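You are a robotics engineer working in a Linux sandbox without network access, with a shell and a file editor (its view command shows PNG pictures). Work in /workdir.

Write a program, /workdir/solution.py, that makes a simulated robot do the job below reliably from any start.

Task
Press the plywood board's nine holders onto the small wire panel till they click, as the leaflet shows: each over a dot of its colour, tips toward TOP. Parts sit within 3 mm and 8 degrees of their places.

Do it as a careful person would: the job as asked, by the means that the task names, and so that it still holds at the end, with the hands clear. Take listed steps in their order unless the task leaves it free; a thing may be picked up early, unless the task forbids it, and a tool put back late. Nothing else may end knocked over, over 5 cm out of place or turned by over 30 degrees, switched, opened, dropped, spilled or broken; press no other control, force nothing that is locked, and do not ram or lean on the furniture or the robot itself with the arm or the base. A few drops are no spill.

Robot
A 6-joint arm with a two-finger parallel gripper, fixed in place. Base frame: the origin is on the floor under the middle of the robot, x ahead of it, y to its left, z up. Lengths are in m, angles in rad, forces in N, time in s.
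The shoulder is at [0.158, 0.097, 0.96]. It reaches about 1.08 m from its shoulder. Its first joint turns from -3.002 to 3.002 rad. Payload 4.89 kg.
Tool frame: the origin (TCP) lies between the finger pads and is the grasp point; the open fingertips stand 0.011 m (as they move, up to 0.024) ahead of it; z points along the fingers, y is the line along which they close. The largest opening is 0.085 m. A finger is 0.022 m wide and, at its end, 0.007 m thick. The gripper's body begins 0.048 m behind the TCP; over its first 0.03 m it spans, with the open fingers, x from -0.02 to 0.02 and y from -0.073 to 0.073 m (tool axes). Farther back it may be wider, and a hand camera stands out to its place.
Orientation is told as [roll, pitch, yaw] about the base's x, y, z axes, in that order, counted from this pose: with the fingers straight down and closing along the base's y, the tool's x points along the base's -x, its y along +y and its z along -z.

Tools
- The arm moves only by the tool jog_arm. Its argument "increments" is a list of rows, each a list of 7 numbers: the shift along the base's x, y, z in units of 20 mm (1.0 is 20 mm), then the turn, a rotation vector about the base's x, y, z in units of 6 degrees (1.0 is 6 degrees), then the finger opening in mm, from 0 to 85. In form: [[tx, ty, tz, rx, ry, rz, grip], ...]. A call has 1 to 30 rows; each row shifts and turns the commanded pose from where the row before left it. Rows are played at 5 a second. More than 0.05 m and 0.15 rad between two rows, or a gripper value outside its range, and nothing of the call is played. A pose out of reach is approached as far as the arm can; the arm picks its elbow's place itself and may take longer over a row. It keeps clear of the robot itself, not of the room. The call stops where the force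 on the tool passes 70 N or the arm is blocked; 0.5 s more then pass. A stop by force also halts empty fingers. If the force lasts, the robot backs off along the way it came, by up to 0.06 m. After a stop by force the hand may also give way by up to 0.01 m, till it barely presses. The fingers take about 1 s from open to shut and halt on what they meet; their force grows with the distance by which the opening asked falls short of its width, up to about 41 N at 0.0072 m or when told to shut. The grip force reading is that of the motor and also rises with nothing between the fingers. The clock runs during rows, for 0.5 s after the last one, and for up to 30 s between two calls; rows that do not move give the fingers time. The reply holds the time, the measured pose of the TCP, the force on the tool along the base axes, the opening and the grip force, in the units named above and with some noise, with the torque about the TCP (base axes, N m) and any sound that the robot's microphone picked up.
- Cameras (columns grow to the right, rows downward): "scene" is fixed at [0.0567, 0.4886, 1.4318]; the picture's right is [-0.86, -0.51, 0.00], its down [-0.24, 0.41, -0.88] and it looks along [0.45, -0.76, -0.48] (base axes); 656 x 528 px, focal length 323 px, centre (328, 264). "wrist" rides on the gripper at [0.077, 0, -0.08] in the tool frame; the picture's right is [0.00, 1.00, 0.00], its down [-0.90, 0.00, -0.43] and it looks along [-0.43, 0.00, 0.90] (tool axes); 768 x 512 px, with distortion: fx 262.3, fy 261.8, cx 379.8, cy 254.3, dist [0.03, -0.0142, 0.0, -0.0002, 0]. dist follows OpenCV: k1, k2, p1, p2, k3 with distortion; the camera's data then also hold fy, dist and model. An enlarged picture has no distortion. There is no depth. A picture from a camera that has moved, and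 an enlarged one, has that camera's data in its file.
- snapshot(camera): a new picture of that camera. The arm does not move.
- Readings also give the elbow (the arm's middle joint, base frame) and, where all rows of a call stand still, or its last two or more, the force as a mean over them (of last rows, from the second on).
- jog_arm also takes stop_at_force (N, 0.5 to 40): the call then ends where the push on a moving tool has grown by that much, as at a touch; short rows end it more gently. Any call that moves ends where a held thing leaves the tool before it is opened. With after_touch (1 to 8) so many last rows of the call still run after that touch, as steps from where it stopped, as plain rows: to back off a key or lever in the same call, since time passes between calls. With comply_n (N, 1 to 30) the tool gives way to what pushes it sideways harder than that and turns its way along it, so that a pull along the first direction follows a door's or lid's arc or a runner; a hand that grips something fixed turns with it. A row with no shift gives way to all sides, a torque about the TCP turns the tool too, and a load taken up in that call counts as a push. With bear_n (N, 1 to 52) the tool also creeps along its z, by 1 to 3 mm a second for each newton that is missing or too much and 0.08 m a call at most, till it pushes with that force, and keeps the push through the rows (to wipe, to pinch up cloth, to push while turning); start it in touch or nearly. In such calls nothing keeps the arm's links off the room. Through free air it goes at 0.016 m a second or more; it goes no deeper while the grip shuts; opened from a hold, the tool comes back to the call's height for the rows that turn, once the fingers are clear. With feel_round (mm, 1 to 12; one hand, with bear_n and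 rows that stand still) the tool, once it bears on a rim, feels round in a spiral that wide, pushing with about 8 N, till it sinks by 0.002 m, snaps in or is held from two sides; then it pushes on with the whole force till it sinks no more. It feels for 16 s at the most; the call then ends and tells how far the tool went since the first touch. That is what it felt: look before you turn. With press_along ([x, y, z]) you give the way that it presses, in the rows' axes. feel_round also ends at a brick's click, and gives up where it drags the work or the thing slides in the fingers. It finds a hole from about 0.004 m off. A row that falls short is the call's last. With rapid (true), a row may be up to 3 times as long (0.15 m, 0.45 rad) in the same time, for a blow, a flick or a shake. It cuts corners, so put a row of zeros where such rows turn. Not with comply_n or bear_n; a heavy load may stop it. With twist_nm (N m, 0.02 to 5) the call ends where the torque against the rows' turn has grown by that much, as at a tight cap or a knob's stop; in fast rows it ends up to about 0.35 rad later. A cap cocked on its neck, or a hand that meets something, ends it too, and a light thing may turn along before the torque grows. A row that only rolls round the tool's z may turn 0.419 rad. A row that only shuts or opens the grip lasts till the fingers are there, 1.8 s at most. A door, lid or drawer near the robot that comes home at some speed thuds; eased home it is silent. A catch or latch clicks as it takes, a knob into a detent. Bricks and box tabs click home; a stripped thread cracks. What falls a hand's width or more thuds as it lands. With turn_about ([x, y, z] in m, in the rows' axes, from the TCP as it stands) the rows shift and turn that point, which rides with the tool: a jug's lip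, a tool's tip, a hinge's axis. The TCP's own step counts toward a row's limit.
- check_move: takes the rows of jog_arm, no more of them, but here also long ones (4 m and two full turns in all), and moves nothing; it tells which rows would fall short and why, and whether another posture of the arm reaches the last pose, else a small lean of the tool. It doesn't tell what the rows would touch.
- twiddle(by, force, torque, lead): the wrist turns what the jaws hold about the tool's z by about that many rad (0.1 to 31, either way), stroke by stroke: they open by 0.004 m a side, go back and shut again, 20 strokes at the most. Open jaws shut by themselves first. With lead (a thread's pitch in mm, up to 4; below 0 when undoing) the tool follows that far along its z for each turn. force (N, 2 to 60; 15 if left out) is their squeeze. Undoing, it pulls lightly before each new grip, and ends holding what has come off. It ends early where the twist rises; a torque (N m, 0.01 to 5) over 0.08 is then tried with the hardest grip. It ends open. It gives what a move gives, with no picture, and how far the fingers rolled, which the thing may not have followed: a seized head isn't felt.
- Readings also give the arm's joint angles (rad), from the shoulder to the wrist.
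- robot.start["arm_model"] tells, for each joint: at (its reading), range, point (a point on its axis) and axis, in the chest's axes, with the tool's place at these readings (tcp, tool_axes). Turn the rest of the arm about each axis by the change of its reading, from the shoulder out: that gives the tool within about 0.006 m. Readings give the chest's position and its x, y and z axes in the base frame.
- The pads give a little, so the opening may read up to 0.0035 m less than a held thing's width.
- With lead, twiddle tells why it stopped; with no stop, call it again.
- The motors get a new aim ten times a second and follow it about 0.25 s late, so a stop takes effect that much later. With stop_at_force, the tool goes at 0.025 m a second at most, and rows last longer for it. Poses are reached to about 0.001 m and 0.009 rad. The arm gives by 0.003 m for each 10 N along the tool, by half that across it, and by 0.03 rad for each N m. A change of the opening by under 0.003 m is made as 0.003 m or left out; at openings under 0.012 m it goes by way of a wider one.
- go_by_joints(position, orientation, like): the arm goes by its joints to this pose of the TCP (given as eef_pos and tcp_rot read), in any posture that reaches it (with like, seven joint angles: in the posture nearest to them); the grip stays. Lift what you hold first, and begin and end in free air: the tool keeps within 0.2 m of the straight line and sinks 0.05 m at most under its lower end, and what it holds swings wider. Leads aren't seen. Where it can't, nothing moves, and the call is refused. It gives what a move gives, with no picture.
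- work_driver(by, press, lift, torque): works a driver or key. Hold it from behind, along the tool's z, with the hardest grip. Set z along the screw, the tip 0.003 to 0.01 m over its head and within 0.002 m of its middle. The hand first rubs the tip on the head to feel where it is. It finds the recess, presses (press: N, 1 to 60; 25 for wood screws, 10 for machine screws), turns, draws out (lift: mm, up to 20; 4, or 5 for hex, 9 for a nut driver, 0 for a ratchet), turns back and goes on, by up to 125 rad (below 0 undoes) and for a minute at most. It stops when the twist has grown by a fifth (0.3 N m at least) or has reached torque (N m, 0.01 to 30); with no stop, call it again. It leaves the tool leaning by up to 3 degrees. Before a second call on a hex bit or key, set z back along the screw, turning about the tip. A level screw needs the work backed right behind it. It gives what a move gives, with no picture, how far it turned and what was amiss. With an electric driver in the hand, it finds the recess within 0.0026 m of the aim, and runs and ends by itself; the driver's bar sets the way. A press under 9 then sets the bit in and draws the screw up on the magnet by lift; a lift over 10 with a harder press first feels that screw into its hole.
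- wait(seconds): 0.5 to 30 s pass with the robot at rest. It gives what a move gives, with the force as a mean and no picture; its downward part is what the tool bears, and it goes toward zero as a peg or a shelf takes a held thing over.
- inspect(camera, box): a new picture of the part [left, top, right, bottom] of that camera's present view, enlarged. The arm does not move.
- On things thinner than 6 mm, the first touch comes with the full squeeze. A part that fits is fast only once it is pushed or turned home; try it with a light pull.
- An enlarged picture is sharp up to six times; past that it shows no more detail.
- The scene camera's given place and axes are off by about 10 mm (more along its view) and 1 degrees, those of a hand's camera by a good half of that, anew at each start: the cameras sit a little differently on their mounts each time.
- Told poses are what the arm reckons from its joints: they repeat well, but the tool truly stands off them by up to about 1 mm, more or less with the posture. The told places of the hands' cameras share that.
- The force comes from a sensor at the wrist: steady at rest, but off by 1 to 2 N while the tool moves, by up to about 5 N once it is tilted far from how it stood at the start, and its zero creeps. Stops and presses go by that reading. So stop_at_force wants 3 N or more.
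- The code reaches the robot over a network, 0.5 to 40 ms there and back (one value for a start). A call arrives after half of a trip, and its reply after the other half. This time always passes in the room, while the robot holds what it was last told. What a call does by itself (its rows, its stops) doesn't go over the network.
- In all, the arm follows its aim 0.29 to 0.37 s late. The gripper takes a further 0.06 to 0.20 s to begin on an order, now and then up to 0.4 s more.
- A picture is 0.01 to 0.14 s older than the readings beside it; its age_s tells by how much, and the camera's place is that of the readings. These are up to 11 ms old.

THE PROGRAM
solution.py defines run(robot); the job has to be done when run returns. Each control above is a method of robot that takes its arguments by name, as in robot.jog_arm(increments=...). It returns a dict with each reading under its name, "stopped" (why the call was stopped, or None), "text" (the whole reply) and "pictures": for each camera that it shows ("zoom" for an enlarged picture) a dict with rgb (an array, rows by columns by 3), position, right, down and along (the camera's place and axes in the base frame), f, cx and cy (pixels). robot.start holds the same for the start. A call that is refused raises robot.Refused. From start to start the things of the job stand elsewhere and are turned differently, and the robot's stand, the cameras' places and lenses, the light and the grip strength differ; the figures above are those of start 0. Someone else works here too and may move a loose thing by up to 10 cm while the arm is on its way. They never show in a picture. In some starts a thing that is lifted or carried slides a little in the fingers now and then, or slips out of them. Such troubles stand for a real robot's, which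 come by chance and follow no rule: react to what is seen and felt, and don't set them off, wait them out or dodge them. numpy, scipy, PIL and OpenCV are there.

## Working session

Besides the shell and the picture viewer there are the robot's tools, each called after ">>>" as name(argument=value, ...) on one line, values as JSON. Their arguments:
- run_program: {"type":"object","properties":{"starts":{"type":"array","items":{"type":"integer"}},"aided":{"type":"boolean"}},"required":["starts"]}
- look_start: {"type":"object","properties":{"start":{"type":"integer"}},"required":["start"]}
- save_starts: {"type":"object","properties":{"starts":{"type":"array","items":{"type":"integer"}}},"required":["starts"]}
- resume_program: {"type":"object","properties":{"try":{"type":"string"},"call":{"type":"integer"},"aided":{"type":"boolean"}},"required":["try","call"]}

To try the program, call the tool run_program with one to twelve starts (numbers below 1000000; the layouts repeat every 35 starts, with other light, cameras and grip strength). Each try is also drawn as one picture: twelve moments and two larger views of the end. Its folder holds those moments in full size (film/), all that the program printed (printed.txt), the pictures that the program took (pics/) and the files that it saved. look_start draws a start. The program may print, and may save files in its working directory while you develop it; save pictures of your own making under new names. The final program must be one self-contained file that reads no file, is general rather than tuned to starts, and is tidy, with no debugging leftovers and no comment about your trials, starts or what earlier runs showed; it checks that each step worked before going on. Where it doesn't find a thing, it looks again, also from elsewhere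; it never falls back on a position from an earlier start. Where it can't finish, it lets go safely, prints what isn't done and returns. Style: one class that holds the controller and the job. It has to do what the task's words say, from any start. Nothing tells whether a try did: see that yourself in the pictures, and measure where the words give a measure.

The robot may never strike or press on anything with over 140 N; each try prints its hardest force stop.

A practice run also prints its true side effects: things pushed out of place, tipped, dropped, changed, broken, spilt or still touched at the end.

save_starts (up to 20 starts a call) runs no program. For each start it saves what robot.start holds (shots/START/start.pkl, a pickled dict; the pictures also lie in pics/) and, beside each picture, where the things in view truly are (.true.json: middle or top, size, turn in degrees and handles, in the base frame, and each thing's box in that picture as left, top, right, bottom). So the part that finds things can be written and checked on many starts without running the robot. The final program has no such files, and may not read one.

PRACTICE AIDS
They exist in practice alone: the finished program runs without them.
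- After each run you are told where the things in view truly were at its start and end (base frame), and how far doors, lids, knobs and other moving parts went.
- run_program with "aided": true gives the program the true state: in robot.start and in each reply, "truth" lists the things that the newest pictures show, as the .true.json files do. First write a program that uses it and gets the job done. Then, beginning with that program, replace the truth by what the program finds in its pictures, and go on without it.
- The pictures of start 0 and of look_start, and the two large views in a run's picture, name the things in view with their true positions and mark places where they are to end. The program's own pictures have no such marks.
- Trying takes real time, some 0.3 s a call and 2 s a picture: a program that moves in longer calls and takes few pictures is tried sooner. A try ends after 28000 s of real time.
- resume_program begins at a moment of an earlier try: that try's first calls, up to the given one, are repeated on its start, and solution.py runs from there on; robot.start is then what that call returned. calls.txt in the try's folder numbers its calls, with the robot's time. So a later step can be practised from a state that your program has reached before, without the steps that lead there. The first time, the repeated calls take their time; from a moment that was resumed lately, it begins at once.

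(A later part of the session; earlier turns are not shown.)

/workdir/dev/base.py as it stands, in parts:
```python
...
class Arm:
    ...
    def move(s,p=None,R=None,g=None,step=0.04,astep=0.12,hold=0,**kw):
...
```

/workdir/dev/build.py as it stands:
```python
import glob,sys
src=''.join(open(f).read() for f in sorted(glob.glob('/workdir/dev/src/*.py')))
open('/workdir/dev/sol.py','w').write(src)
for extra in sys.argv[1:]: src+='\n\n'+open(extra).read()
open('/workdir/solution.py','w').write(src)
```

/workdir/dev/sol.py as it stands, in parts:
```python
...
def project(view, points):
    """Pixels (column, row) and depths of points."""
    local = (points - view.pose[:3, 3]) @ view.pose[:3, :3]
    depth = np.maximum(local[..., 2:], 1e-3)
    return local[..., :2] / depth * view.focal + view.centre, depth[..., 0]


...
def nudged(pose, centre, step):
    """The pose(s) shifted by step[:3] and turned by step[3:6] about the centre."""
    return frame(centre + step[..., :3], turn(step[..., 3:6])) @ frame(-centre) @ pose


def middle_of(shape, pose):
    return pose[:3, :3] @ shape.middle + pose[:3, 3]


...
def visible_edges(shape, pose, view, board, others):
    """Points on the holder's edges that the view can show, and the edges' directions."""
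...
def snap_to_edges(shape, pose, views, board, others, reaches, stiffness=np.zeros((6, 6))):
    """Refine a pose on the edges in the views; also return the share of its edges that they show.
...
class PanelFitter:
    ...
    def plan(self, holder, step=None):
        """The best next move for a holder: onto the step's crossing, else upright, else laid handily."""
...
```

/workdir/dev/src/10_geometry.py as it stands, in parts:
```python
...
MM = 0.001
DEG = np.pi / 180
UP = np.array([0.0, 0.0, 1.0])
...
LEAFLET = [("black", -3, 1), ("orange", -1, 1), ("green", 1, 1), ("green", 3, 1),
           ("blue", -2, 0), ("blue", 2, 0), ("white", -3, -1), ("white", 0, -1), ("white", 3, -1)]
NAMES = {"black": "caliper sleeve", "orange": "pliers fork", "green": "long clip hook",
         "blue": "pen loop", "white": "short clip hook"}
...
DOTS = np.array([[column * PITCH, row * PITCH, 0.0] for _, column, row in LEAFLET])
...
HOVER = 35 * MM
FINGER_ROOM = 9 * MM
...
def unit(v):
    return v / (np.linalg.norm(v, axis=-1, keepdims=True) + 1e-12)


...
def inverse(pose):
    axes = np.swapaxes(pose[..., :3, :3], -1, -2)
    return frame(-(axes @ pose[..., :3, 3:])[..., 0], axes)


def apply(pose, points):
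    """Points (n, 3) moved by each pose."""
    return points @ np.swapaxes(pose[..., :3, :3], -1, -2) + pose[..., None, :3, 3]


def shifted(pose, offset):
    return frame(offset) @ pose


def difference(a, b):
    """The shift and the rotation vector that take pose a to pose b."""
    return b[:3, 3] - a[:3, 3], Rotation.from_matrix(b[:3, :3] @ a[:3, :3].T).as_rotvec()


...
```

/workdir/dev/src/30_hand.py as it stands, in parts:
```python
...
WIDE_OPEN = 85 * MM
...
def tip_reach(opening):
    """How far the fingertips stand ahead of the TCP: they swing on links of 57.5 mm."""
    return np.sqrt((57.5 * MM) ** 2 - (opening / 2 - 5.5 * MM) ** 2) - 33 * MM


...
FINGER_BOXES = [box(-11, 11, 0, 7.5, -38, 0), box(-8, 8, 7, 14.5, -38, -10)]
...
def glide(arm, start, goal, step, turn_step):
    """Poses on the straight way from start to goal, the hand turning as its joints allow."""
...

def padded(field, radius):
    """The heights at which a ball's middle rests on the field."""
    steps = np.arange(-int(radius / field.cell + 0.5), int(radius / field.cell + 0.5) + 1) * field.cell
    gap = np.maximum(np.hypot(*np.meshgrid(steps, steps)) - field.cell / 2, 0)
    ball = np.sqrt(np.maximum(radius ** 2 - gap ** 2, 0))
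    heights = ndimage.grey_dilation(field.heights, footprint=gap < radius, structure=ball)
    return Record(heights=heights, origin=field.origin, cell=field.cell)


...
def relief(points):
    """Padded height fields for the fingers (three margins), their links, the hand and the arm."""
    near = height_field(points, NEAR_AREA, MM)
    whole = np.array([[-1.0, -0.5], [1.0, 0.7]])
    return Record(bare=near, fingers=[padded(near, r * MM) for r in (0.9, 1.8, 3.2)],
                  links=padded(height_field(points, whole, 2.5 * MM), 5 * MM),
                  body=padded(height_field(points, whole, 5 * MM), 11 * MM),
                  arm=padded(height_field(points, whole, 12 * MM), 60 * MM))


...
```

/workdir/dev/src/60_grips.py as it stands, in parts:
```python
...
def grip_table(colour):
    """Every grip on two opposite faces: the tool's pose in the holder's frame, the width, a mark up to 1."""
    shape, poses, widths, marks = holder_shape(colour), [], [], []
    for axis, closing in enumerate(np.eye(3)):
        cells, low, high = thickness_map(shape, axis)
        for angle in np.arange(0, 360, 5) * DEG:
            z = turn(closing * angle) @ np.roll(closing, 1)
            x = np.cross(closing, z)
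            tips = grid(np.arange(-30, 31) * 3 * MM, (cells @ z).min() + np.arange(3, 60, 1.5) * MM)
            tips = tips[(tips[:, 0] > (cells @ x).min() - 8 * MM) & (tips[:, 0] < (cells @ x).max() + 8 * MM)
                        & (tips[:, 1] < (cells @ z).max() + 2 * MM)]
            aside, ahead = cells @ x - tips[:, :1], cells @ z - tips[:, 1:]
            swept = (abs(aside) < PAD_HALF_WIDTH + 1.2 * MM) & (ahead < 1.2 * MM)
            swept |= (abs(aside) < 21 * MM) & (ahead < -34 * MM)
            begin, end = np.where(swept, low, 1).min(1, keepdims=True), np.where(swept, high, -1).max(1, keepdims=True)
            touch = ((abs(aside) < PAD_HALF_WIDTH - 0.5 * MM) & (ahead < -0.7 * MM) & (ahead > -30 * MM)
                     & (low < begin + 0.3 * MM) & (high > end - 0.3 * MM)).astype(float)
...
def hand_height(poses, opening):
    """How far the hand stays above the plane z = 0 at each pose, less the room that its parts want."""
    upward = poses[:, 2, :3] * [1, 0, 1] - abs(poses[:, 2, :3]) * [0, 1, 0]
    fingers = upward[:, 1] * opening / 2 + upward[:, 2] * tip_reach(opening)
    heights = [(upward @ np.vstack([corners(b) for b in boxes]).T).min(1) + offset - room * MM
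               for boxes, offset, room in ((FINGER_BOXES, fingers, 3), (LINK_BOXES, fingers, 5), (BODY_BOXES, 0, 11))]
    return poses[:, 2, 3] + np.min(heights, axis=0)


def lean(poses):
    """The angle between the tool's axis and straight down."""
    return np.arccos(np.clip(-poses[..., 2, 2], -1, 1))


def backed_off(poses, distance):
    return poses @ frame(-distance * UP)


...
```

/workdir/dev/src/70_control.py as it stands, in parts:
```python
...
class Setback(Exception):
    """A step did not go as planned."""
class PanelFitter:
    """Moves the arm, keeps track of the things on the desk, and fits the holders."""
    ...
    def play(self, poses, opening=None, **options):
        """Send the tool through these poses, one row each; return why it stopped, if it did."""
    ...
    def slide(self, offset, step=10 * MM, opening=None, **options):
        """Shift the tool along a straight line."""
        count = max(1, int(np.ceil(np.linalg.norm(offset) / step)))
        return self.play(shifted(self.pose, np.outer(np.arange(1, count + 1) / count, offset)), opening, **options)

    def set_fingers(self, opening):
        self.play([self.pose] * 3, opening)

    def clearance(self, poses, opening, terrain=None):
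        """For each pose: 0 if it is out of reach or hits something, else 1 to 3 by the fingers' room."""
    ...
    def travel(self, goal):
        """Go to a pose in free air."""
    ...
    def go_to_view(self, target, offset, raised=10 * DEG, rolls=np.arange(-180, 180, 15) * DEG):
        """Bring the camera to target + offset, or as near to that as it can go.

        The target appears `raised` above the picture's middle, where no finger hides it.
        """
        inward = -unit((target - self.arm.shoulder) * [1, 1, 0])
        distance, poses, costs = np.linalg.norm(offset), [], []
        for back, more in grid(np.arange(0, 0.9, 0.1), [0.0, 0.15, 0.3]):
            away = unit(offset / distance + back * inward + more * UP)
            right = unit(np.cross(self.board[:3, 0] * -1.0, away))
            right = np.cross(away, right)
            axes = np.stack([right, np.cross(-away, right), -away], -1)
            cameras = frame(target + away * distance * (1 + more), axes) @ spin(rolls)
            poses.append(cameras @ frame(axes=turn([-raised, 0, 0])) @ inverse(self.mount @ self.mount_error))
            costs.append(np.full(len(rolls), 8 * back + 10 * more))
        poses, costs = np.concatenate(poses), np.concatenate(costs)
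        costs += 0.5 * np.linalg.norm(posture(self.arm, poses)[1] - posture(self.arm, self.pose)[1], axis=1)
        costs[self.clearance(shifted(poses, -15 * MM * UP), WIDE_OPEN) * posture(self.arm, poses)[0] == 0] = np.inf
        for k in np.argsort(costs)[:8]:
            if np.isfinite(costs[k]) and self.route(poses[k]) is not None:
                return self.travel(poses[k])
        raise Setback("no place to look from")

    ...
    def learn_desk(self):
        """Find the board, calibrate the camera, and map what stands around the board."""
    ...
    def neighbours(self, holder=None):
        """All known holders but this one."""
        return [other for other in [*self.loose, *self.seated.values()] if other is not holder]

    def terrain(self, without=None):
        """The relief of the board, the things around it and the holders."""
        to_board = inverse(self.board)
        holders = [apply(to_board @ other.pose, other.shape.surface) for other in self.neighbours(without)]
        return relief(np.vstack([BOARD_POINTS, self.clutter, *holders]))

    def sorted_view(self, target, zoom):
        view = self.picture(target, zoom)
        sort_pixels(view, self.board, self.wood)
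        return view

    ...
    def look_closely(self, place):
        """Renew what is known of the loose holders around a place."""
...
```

```bash
cd /workdir && python3 - <<'E'
p='dev/src/30_hand.py'; s=open(p).read()
s=s.replace('''def padded(field, radius):
    """The heights at which a ball's middle rests on the field."""''','''def padded(field, radius, squash=1.0):
    """The heights at which the middle of a ball, flattened by a factor, rests on the field."""''').replace("structure=ball)","structure=squash * ball)").replace("padded(near, r * MM) for r","padded(near, r * MM, 0.6) for r")
open(p,'w').write(s)
p='dev/src/60_grips.py'; s=open(p).read()
s=s.replace("(FINGER_BOXES, fingers, 3)","(FINGER_BOXES, fingers, 2)").replace("np.arange(-30, 31) * 3 * MM, (cells @ z).min() + np.arange(3, 60, 1.5) * MM","np.arange(-30, 31) * 2.5 * MM, (cells @ z).min() + np.r_[3:22, 22:60:1.5] * MM")
open(p,'w').write(s)
p='dev/src/70_control.py'; s=open(p).read()
s=s.replace("self.clearance(shifted(poses, -15 * MM * UP), WIDE_OPEN)","self.clearance(shifted(poses, -15 * MM * UP), self.opening)")
s=s.replace('''    def set_fingers(self''','''    def settle(self, goal):
        """Take out what is left of the error after a move in free air."""
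        for _ in range(2):
            shift, twist = difference(self.pose, goal)
            if np.linalg.norm(shift) > 0.15 * MM or np.linalg.norm(twist) > 0.15 * DEG:
                self.play([*glide(self.arm, self.pose, goal, 5 * MM, 0.05), goal, goal])

    def feel_to(self, position, force=4.0):
        """Go straight toward a position until something is touched; return how far short the tool ended."""
        self.slide(position - self.pose[:3, 3], step=3 * MM, stop_at_force=force)
        return np.linalg.norm(position - self.pose[:3, 3])

    def set_fingers(self''')
open(p,'w').write(s)
E
cat > dev/src/80_actions.py <<'E'

    # ------------------------------------------------------------ handling a holder

    def sight(self, shape, pose, others, starts=np.zeros((1, 6))):
        """Where one enlarged picture shows a holder that is expected at a pose, and how clearly."""
        centre = middle_of(shape, pose)
        distance = np.linalg.norm((self.pose @ self.mount)[:3, 3] - centre)
        view = self.sorted_view(centre, float(np.clip(distance / (shape.height + 25 * MM) * 1.7, 2, 4.5)))
        ray = unit(centre - view.pose[:3, 3])
        stiffness = np.diag([0.05, 0.05, 0.05, 2e-4, 2e-4, 2e-4])
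        stiffness[:3, :3] += 8 * np.outer(ray, ray)
        fits = [snap_to_edges(shape, start, [view], self.board, others, np.array([2.5, 1.8, 1.2, 0.8, 0.8]) * MM, stiffness)
                for start in nudged(pose, centre, starts)]
        self.last_view = view
        return max(fits, key=lambda fit: fit[1])

    def pick_up(self, move):
        """Take a loose holder with the planned grip and lift it."""
        holder = move.holder
        depth = tip_reach(move.width) - apply(inverse(move.grip), holder.shape.corners)[:, 2].min()
        move.back = max(HOVER, depth + 15 * MM)
        self.set_fingers(move.opening)
        self.travel(backed_off(holder.pose @ move.grip, move.back))
        seen, support = self.sight(holder.shape, holder.pose, self.neighbours(holder))
        if support < 0.5:
            raise Setback(f"the {NAMES[holder.colour]} is no longer where it was")
        holder.pose = shifted(holder.pose, middle_of(holder.shape, seen) - middle_of(holder.shape, holder.pose))
        goal = holder.pose @ move.grip
        self.settle(backed_off(goal, move.back))
        if self.feel_to(goal[:3, 3]) > 2 * MM:
            self.withdraw(move)
            raise Setback("the fingers met something on their way")
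        self.set_fingers(0)
        if not -4.5 * MM < self.gap - move.width < 2 * MM:
            self.set_fingers(move.opening)
            self.withdraw(move)
            raise Setback(f"the grip on the {NAMES[holder.colour]} failed")
        holder.in_hand = inverse(move.grip)
        self.held, self.loose = holder, [other for other in self.loose if other is not holder]
        self.relief = self.terrain()
        self.slide(HOVER * UP, step=6 * MM)

    def withdraw(self, move):
        self.slide(-move.back * self.pose[:3, 2], step=6 * MM)

    def check_grip(self):
        """Measure how the holder sits in the fingers."""
        seen, support = self.sight(self.held.shape, self.pose @ self.held.in_hand, [])
        self.held.in_hand = inverse(self.pose) @ seen

    def put_down(self, move):
        """Set the held holder on the plywood and let go."""
        holder = self.held
        self.travel(shifted(move.place @ inverse(holder.in_hand), HOVER * UP))
        self.check_grip()
        goal = move.place @ inverse(holder.in_hand)
        self.settle(shifted(goal, HOVER * UP))
        self.feel_to(goal[:3, 3] - 2 * MM * UP, 3.0)
        holder.pose = self.pose @ holder.in_hand
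        self.set_fingers(move.width + FINGER_ROOM)
        self.held = None
        self.loose.append(holder)
        self.withdraw(move)
        self.relief = self.terrain()
E
cat > dev/x_debug.py <<'E'
import pickle,time,functools
np.set_printoptions(precision=2,suppress=True,linewidth=200)
DBG=Record(n=0,ims=[])
def _mm(f,p): return (apply(inverse(f.board),np.reshape(p,(1,3)))[0]*1e3).round(1)
def _tell(f,m):
    if m is None: return 'NONE'
    h=m.holder; kind='SEAT' if m.seats else 'stand' if m.place[2,2]>.9 else 'lay'
    return '%s %s%s c%.2f m%.2f ax%s w%.0f o%.0f lean %d>%d'%(kind,h.colour,_mm(f,middle_of(h.shape,h.pose)),m.cost,m.mark,'xyz'[abs(m.grip[:3,1]).argmax()],m.width*1e3,m.opening*1e3,np.degrees(lean(h.pose@m.grip)),np.degrees(lean(m.place@m.grip)))+(' tip%.1f'%((m.grip[2,3]-tip_reach(m.width))*1e3) if m.seats else ' at%s'%_mm(f,m.place[:3,3])[:2].astype(int))
def _wrap(name,after):
    g=getattr(PanelFitter,name)
    def w(self,*a,**k):
        r=g(self,*a,**k); after(self,r,*a,**k); return r
    setattr(PanelFitter,name,w)
def _save(f,v,shape,pose,tag):
    im=v.rgb.copy()
    for u in project(v,visible_edges(shape,pose,v,f.board,[])[0])[0]: cv2.circle(im,tuple((u*16).astype(int)),16,(255,0,255),-1,shift=4)
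    cv2.imwrite('d%03d_%s.jpg'%(DBG.n,tag),im[...,::-1]); DBG.n+=1
def _sight(f,r,shape,pose,*a,**k):
    R=f.pose[:3,:3]; d=(middle_of(shape,r[0])-middle_of(shape,pose))@R*1e3; w=np.degrees(difference(pose,r[0])[1]@R)
    print('   sight#%d %s sup %.2f d'%(DBG.n,'held' if f.held else 'free',r[1]),d.round(1),w.round(1),'gap %.1f'%(f.gap*1e3)); _save(f,f.last_view,shape,r[0],'sight')
_wrap('sight',_sight)
_wrap('plan',lambda f,r,*a,**k: print('  t%.0f'%f.reply['clock'],_tell(f,r)))
_wrap('feel_to',lambda f,r,p,*a,**k: print('   feel short %.1f'%(r*1e3),((f.pose[:3,3]-p)*1e3).round(1),'F',np.round(f.reply['wrist_force'],1),'stop' if f.reply['stopped'] else ''))
E
cat > dev/x_try1.py <<'E'
def run(robot):
    f=PanelFitter(robot); f.learn_desk()
    print([(h.colour,round(h.score,2)) for h in f.loose])
    for step in (0,1):
        c=LEAFLET[step][0]; f.poor_spots=[]
        for n in range(4):
            h=[h for h in f.loose if h.colour==c][0]; f.look_closely(middle_of(h.shape,h.pose)); h=[h for h in f.loose if h.colour==c][0]
            m=f.plan(h,step); f.pick_up(m)
            if m.seats: break
            f.put_down(m)
            if m.place[2,2]<.9: f.poor_spots.append(_mm(f,m.place[:3,3])/1e3)
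        f.travel(shifted(m.place@inverse(h.in_hand),HOVER*UP)); f.check_grip()
        goal=m.place@inverse(h.in_hand); f.settle(shifted(goal,HOVER*UP))
        f.feel_to(goal[:3,3]-2*MM*UP)
        for k in range(24):
            f.play([shifted(f.pose,-0.7*MM*UP)]*3)
            r=f.reply; print('    z',_mm(f,(f.pose@h.in_hand)[:3,3])-DOTS[step]*1e3,'F',np.round(r['wrist_force'],1),'gap %.1f'%(f.gap*1e3),{k:r[k] for k in r if 'sound' in k or 'hear' in k})
            if 'click' in r['text'] or r['stopped']: print(r['text']); print([k for k in r]); break
        for k in range(6):
            f.play([shifted(f.pose,(3 if k<3 else 1.5)*MM*UP)]*3); r=f.reply; print('    up',_mm(f,(f.pose@h.in_hand)[:3,3])-DOTS[step]*1e3,'F',np.round(r['wrist_force'],1))
            if r['wrist_force'][2]<-2: break
        f.set_fingers(m.width+FINGER_ROOM); f.held=None; h.pose=m.place; f.seated[step]=h; f.withdraw(m); f.relief=f.terrain()
        f.sight(h.shape,h.pose,[])
E
python3 dev/build.py dev/x_debug.py dev/x_try1.py
```

```text
(no output)
```

>>> run_program(starts=[3], aided=true)

```text
start 3: the program ran to its end; ended at 310 s after 190 calls; force stops 0; side effects: none; picture: runs/009_start3/film.png
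truly, at the start (base frame, m): caliper sleeve middle [0.794, 0.278, 0.878], turned 114.0 degrees; pliers fork middle [0.857, -0.17, 0.891], turned -90.0 degrees; long clip hook middle [0.871, 0.215, 0.877], turned -103.0 degrees; long clip hook middle [0.782, -0.17, 0.877], turned 174.0 degrees; pen loop middle [0.801, -0.248, 0.878], turned -101.0 degrees; pen loop middle [0.689, 0.219, 0.874], turned 57.0 degrees; short clip hook middle [0.837, 0.3, 0.878], turned 85.0 degrees; short clip hook middle [0.695, 0.14, 0.869], turned -81.0 degrees; short clip hook middle [0.854, -0.251, 0.878], turned -30.0 degrees
truly, at the end (base frame, m): caliper sleeve middle [0.837, 0.14, 0.884], turned 90.0 degrees; pliers fork middle [0.837, 0.067, 0.894], turned -90.0 degrees; long clip hook middle [0.871, 0.215, 0.877], turned -103.0 degrees; long clip hook middle [0.782, -0.17, 0.877], turned 174.0 degrees; pen loop middle [0.801, -0.248, 0.878], turned -101.0 degrees; pen loop middle [0.689, 0.219, 0.874], turned 57.0 degrees; short clip hook middle [0.837, 0.3, 0.878], turned 85.0 degrees; short clip hook middle [0.695, 0.14, 0.869], turned -81.0 degrees; short clip hook middle [0.854, -0.251, 0.878], turned -30.0 degrees; small wire panel middle [0.801, 0.03, 0.879], turned -90.0 degrees; tool panel project board middle [0.805, 0.03, 0.876], turned -90.0 degrees; thick printed peg middle [0.955, 0.105, 0.875], turned -90.0 degrees; printed hook middle [0.981, 0.034, 0.864], turned -140.0 degrees; printed hook middle [1.051, 0.121, 0.864], turned -65.0 degrees; printed test cube middle [1.06, 0.015, 0.87], turned -75.0 degrees; index card middle [0.98, 0.285, 0.861], turned -94.0 degrees
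truly, parts that move: bench scale tare button slides from 0 (shut) to 2 (open) mm: -0 at the start, -0 to -0 on the way, -0 at the end
p 18.0 {}
    z [0.3 0.1 2.9] F [-5.7  0.5 27.3] gap 18.0 {}
    z [0.3 0.1 2.9] F [-5.9  0.6 27. ] gap 18.0 {}
    z [0.4 0.1 2.7] F [-6.2  0.3 28.8] gap 18.0 {}
    z [ 0.2 -0.3  2.1] F [-7.   0.3 28.9] gap 18.0 {'heard': 'snap'}
    z [ 0.2 -0.3  2.1] F [-7.2  0.  28.8] gap 18.0 {}
    up [ 0.2 -0.3  2.1] F [-5.4 -0.1 24.7]
    up [ 0.1 -0.3  2.1] F [-4.2  0.2 19.5]
    up [ 0.1 -0.2  2.1] F [-3.1 -0.1 14. ]
    up [ 0.1 -0.2  2.1] F [-2.2  0.2 10.2]
    up [ 0.1 -0.2  2.1] F [-2.   0.3  8.6]
    up [ 0.1 -0.2  2.1] F [-1.3  0.3  4.7]
   sight#6 free sup 0.96 d [0.7 0.2 0.5] [-0.3  1.2 -0.2] gap 27.2
  t241 SEAT orange[200.1  55.8  21.8] c-1.02 m0.91 axx w28 o37 lean 0>0 tip12.0
   sight#7 free sup 0.83 d [-0.4 -0.3 -0.1] [0.4 0.6 0.3] gap 37.3
   feel short 1.2 [-0.5  0.4 -1. ] F [-0.7  0.5  0.9] 
   sight#8 held sup 0.89 d [-1.   0.1 -0.8] [ 0.1  0.6 -0. ] gap 28.1
   feel short 2.9 [-0.4  0.1  2.9] F [-0.2  0.6  1.8] stop
    z [ 0.  -0.5  3.8] F [-0.2  0.5  3.6] gap 28.1 {}
    z [ 0.  -0.5  3.8] F [0.1 1.  3.3] gap 28.1 {}
    z [ 0.  -0.3  3.8] F [-0.5  0.7  5.4] gap 28.1 {}
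    z [ 0.  -0.2  3.7] F [-0.4  0.8  6.8] gap 28.1 {}
    z [ 0.  -0.1  3.7] F [-0.3  0.7  7.2] gap 28.1 {}
    z [0.1 0.1 3.7] F [-0.9  0.8  8.8] gap 28.1 {}
    z [0.1 0.2 3.6] F [-1.7  0.8 11. ] gap 28.1 {}
    z [0.1 0.2 3.6] F [-1.7  0.6 10.7] gap 28.1 {}
    z [0.  0.  3.6] F [ 0.1  0.5 12.5] gap 28.1 {}
    z [0.1 0.1 3.6] F [-2.4  0.7 14.1] gap 28.1 {}
    z [0.1 0.1 3.6] F [-2.   0.8 14.3] gap 28.1 {}
    z [0.1 0.1 3.5] F [-0.4  0.6 15.7] gap 28.1 {}
    z [0.2 0.  2.3] F [-1.1  0.7 16.3] gap 28.1 {'heard': 'snap'}
    z [0.2 0.  2.3] F [-2.   0.7 18.4] gap 28.1 {}
    z [0.2 0.  2.3] F [-2.1  0.6 17.9] gap 28.1 {}
    z [0.2 0.  2.3] F [-2.2  0.7 20. ] gap 28.1 {}
    z [0.2 0.  2.3] F [-2.6  1.  21.4] gap 28.1 {}
    z [0.2 0.  2.3] F [-2.7  0.8 21.7] gap 28.1 {}
    z [0.2 0.1 2.3] F [-3.2  0.6 23.5] gap 28.1 {}
    z [0.2 0.2 2.3] F [-3.4  0.9 25.3] gap 28.1 {}
    z [0.2 0.2 2.3] F [-3.5  0.7 25.3] gap 28.1 {}
    z [0.2 0.2 2.3] F [-3.9  0.9 26.9] gap 28.1 {}
    z [0.2 0.2 2.3] F [-4.   0.9 28.8] gap 28.1 {}
    z [0.2 0.2 2.3] F [-4.7  0.8 30.8] gap 28.1 {}
    up [0.2 0.2 2.3] F [-3.7  0.6 24.7]
    up [0.2 0.2 2.3] F [-2.7  0.9 19.8]
    up [0.2 0.3 2.3] F [-1.7  0.5 14.1]
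    up [0.2 0.3 2.3] F [-1.3  0.8 10.5]
    up [0.2 0.3 2.3] F [-0.8  0.5  8.6]
    up [0.2 0.2 2.3] F [0.7 0.3 5.1]
   sight#9 free sup 0.83 d [ 0.4 -0.2  0.4] [-0.   0.2  0.1] gap 36.7
```

```bash
cd /workdir && ls dev dev/src runs && wc -l dev/src/*.py && cat dev/src/10_geometry.py dev/src/20_shapes.py
```

```text
dev:
base.py
brd.py
build.py
cal0.npy
cal0.py
cal1.npy
cal2.npy
cal3.npy
cal4.npy
cal5.npy
cal6.npy
cal7.npy
cal8.npy
cal9.npy
geo0.pkl
geo0.py
load.py
mont.py
sol.py
src
t_find.py
t_fit.py
t_ik.py
t_map.py
t_plan.py
t_stereo.py
t_survey.py
wires.py
x_collect.py
x_debug.py
x_try1.py

dev/src:
10_geometry.py
20_shapes.py
30_hand.py
40_pictures.py
50_seeing.py
60_grips.py
70_control.py
75_plan.py
80_actions.py

runs:
002_start1
003_start0
004_start0
005_start0
005_start1
005_start2
005_start3
005_start4
005_start5
005_start6
005_start7
005_start8
005_start9
006_start4
007_start0
007_start5
008_start0
008_start1
008_start2
008_start3
008_start6
008_start7
008_start8
008_start9
009_start3
  126 dev/src/10_geometry.py
  102 dev/src/20_shapes.py
  141 dev/src/30_hand.py
  112 dev/src/40_pictures.py
  342 dev/src/50_seeing.py
   73 dev/src/60_grips.py
  305 dev/src/70_control.py
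   99 dev/src/75_plan.py
   64 dev/src/80_actions.py
 1364 total
"""Press the nine holders onto the wire panel, in the leaflet's order.

The hand camera finds the panel by its printed dots, which also calibrate the camera's mount.
Each holder is located by fitting its shape to several views.  A holder that lies on its side is
taken with a leaning hand and stood up on the board, then taken from above, pressed onto its wire
crossing until it clicks, and checked with a light pull and a look.

Poses are 4x4 matrices in the robot's base frame.  The board's frame has its origin on the plywood
under the panel's middle, y toward TOP and z up.  A holder's frame has its origin between the ends
of its legs, y toward its tips and z away from the legs.
"""
from functools import cache
from itertools import combinations
from types import SimpleNamespace as Record

import cv2
import numpy as np
from scipy import ndimage
from scipy.optimize import least_squares
from scipy.spatial import ConvexHull
from scipy.spatial.transform import Rotation

MM = 0.001
DEG = np.pi / 180
UP = np.array([0.0, 0.0, 1.0])

# The leaflet's steps: the holder's colour and its wire crossing, in cells from the panel's middle.
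LEAFLET = [("black", -3, 1), ("orange", -1, 1), ("green", 1, 1), ("green", 3, 1),
           ("blue", -2, 0), ("blue", 2, 0), ("white", -3, -1), ("white", 0, -1), ("white", 3, -1)]
NAMES = {"black": "caliper sleeve", "orange": "pliers fork", "green": "long clip hook",
         "blue": "pen loop", "white": "short clip hook"}
PITCH = 36.5 * MM
DOTS = np.array([[column * PITCH, row * PITCH, 0.0] for _, column, row in LEAFLET])
DOT_RADIUS = 13.5 * MM
BOARD_THICKNESS = 9 * MM
SEAT_HEIGHT = 3 * MM
SEARCH_AREA = np.array([[-0.43, -0.15], [0.43, 0.23]])
HOVER = 35 * MM
FINGER_ROOM = 9 * MM


# ---------------------------------------------------------------- geometry

def unit(v):
    return v / (np.linalg.norm(v, axis=-1, keepdims=True) + 1e-12)


def dot(a, b):
    return (a * b).sum(-1)


def frame(position=(0.0, 0.0, 0.0), axes=np.eye(3)):
    """Pose(s) from position(s) and rotation matrices."""
    position, axes = np.asarray(position, float), np.asarray(axes, float)
    pose = np.zeros(np.broadcast_shapes(position.shape[:-1], axes.shape[:-2]) + (4, 4))
    pose[..., :3, :3], pose[..., :3, 3], pose[..., 3, 3] = axes, position, 1.0
    return pose


def turn(vector):
    """Rotation matrices of rotation vectors."""
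    vector = np.asarray(vector, float)
    return Rotation.from_rotvec(vector.reshape(-1, 3)).as_matrix().reshape(vector.shape + (3,))


def spin(angle):
    """Pose(s) turned about z."""
    return frame(axes=turn(np.multiply.outer(angle, UP)))


def inverse(pose):
    axes = np.swapaxes(pose[..., :3, :3], -1, -2)
    return frame(-(axes @ pose[..., :3, 3:])[..., 0], axes)


def apply(pose, points):
    """Points (n, 3) moved by each pose."""
    return points @ np.swapaxes(pose[..., :3, :3], -1, -2) + pose[..., None, :3, 3]


def shifted(pose, offset):
    return frame(offset) @ pose


def difference(a, b):
    """The shift and the rotation vector that take pose a to pose b."""
    return b[:3, 3] - a[:3, 3], Rotation.from_matrix(b[:3, :3] @ a[:3, :3].T).as_rotvec()


def grid(*axes):
    """All combinations of the given coordinates, one per row."""
    return np.stack(np.meshgrid(*axes, indexing="ij"), -1).reshape(-1, len(axes))


def box(x0, x1, y0, y1, z0, z1):
    """The lowest and the highest corner of a box that is given in mm."""
    return np.sort(np.array([[x0, y0, z0], [x1, y1, z1]]) * MM, axis=0)


def corners(bounds):
    return grid(*bounds.T)


def skin(bounds, step):
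    """Points on the surface of a box, at most a step apart."""
    points = grid(*[np.linspace(a, b, int(np.ceil((b - a) / step)) + 1) for a, b in bounds.T])
    return points[((points == bounds[0]) | (points == bounds[1])).any(1)]


def board_boxes():
    """The plywood with its rim and name plate; the panel's brackets and frame; the wires."""
    wood = [box(-300, 300, -96, 104, -9, 0), box(-300, 300, -96, -90, 0, 4),
            box(-300, 300, 98, 104, 0, 4), box(-300, -294, -96, 104, 0, 4),
            box(294, 300, -96, 104, 0, 4), box(-290, -170, 92, 98, 0, 24)]
    border = []
    for a in (-1, 1):
        border += [box(-149, 149, 70 * a, 76 * a, 7, 13), box(143 * a, 149 * a, -76, 76, 7, 13),
                   box(-12, 12, 76 * a, 82.5 * a, 0, 12), box(149 * a, 155.5 * a, -12, 12, 0, 12)]
        border += [box(133 * a, 155.5 * a, 60 * b, 82.5 * b, 0, 12) for b in (-1, 1)]
    wires = [box(x - 1.5, x + 1.5, -73, 73, 7, 10) for x in np.arange(-3, 4) * PITCH / MM]
    wires += [box(-146, 146, y - 1.5, y + 1.5, 10, 13) for y in np.arange(-1, 2) * PITCH / MM]
    return wood, border, wires


WOOD, BORDER, WIRES = board_boxes()



# ---------------------------------------------------------------- the holders' shapes

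def holder_pieces(colour):
    """The convex pieces of a holder, each as its corner points."""
    leg = np.vstack([corners(box(1.85, 9, 1.85, 9, 2, 10)), corners(box(2.85, 8, 2.85, 8, 0, 0))[::2]])
    pieces = [leg * [a, b, 1] for a in (-1, 1) for b in (-1, 1)]
    boxes = [box(-9, 9, -9, 9, 10, 15)]
    if colour == "black":
        boxes += [box(9.5 * a, 12 * a, -9, 9, 15, 22) for a in (-1, 1)] + [box(-12, 12, -9, 9, 22, 25)]
    elif colour == "orange":
        boxes += [box(-14, 14, -6, 6, 15, 18)]
        for a in (-1, 1):
            boxes += [box(8 * a, 14 * a, -6, -1, 18, 45), box(8 * a, 14 * a, -1, 9, 41, 45)]
    elif colour == "blue":
        for k in range(16):
            radius, y, angle = grid([6.55, 9.7], [-7, 7], np.array([k - 0.5, k + 0.5]) * np.pi / 8).T
            pieces.append(np.stack([radius * np.cos(angle), y, 23.5 + radius * np.sin(angle)], -1) * MM)
    else:
        top = 57 if colour == "green" else 33
        boxes += [box(-4.5, 4.5, -6, -1, 15, top), box(-4.5, 4.5, -1, 9, top - 4, top)]
    return pieces + [corners(b) for b in boxes]


def face_planes(piece):
    """The planes of a convex piece's faces, repeated to make ten."""
    planes = ConvexHull(piece).equations
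    distinct = np.unique(np.round(planes * [1, 1, 1, 100], 4) + 0.0, axis=0, return_index=True)[1]
    return np.resize(planes[distinct], (10, 4))


def inside(planes, points):
    """Which points lie in any of the convex pieces with these planes."""
    return np.any([(points @ faces[:, :3].T + faces[:, 3] < 1e-6).all(-1) for faces in planes], axis=0)


def blocked(planes, points, eye):
    """Which points are hidden from the eye by the convex pieces with these planes."""
    normals, offsets = planes[..., :3].reshape(-1, 3).T, planes[..., 3].ravel()
    size = (len(points), *planes.shape[:2])
    rate = ((eye - points) @ normals).reshape(size)
    reach = -(points @ normals + offsets + 0.04 * MM).reshape(size) / np.where(rate == 0, 1e-12, rate)
    enter, leave = np.where(rate < 0, reach, 0).max(2), np.where(rate >= 0, reach, 1).min(2)
    return (enter < leave).any(1)


def creases(pieces, planes):
    """Points along the edges at which the surface bends sharply, and the edges' directions."""
    points, directions = [], []
    for piece, faces in zip(pieces, planes):
        touching = abs(piece @ faces[:, :3].T + faces[:, 3]) < 1e-7
        for a, b in combinations(range(len(piece)), 2):
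            if len(np.unique(faces[touching[a] & touching[b]], axis=0)) > 1:
                count = max(1, round(np.linalg.norm(piece[b] - piece[a]) / (1.3 * MM)))
                points += list(piece[a] + np.outer((np.arange(count) + 0.5) / count, piece[b] - piece[a]))
                directions += [unit(piece[b] - piece[a])] * count
    points, directions = np.array(points), np.array(directions)
    across = unit(np.cross(directions, [0.3, 0.5, 0.8]))
    solid = np.mean([inside(planes, points + 0.1 * MM * (np.cos(a) * across + np.sin(a) * np.cross(directions, across)))
                     for a in np.arange(36) * 10 * DEG], axis=0)
    sharp = (abs(solid - 0.5) > 0.1) & (solid < 0.9)
    return points[sharp], directions[sharp]


def spread_out(points, count):
    """Some of the points, as far from each other as can be."""
    chosen, distance = [], np.linalg.norm(points - points.mean(0), axis=1)
    for _ in range(count):
        chosen.append(points[distance.argmax()])
        distance = np.minimum(distance, np.linalg.norm(points - chosen[-1], axis=1))
    return np.array(chosen)


def side_rests(hull, weight_centre):
    """The poses in which a holder lies on each of its four sides, with its top end toward x."""
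    normals, offsets = hull.equations[:, :3], hull.equations[:, 3]
    rests = []
    for side in turn(np.outer(np.arange(4) * np.pi / 2, UP))[:, 0]:
        face = np.argmin(-(normals @ weight_centre + offsets) / np.maximum(normals @ side, 1e-9))
        across = unit(np.cross(UP, normals[face]))
        rests.append(frame(-offsets[face] * UP, [np.cross(normals[face], across), across, -normals[face]]))
    return rests


@cache
def holder_shape(colour):
    """All that is needed to see a holder and to keep clear of it."""
    pieces = holder_pieces(colour)
    planes = np.array([face_planes(piece) for piece in pieces])
    edges, directions = creases(pieces, planes)
    vertices = np.vstack(pieces)
    ticks = [np.arange(-15, 15, 0.5), np.arange(-10, 10, 0.5), np.arange(-1, 58, 0.5)]
    cells = (grid(*ticks) + 0.25) * MM
    solid = inside(planes, cells).reshape([len(t) for t in ticks])
    hull, weight_centre = ConvexHull(vertices), cells[solid.ravel()].mean(0)
    return Record(pieces=pieces, planes=planes, edges=edges, directions=directions,
                  probes=spread_out(edges, 48), corners=vertices[hull.vertices],
                  surface=cells[(solid & ~ndimage.binary_erosion(solid)).ravel()],
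                  weight_centre=weight_centre, middle=UP * vertices[:, 2].max() / 2,
                  height=vertices[:, 2].max(), symmetric=colour in ("black", "blue"),
                  rests=[np.eye(4), *side_rests(hull, weight_centre)])
```

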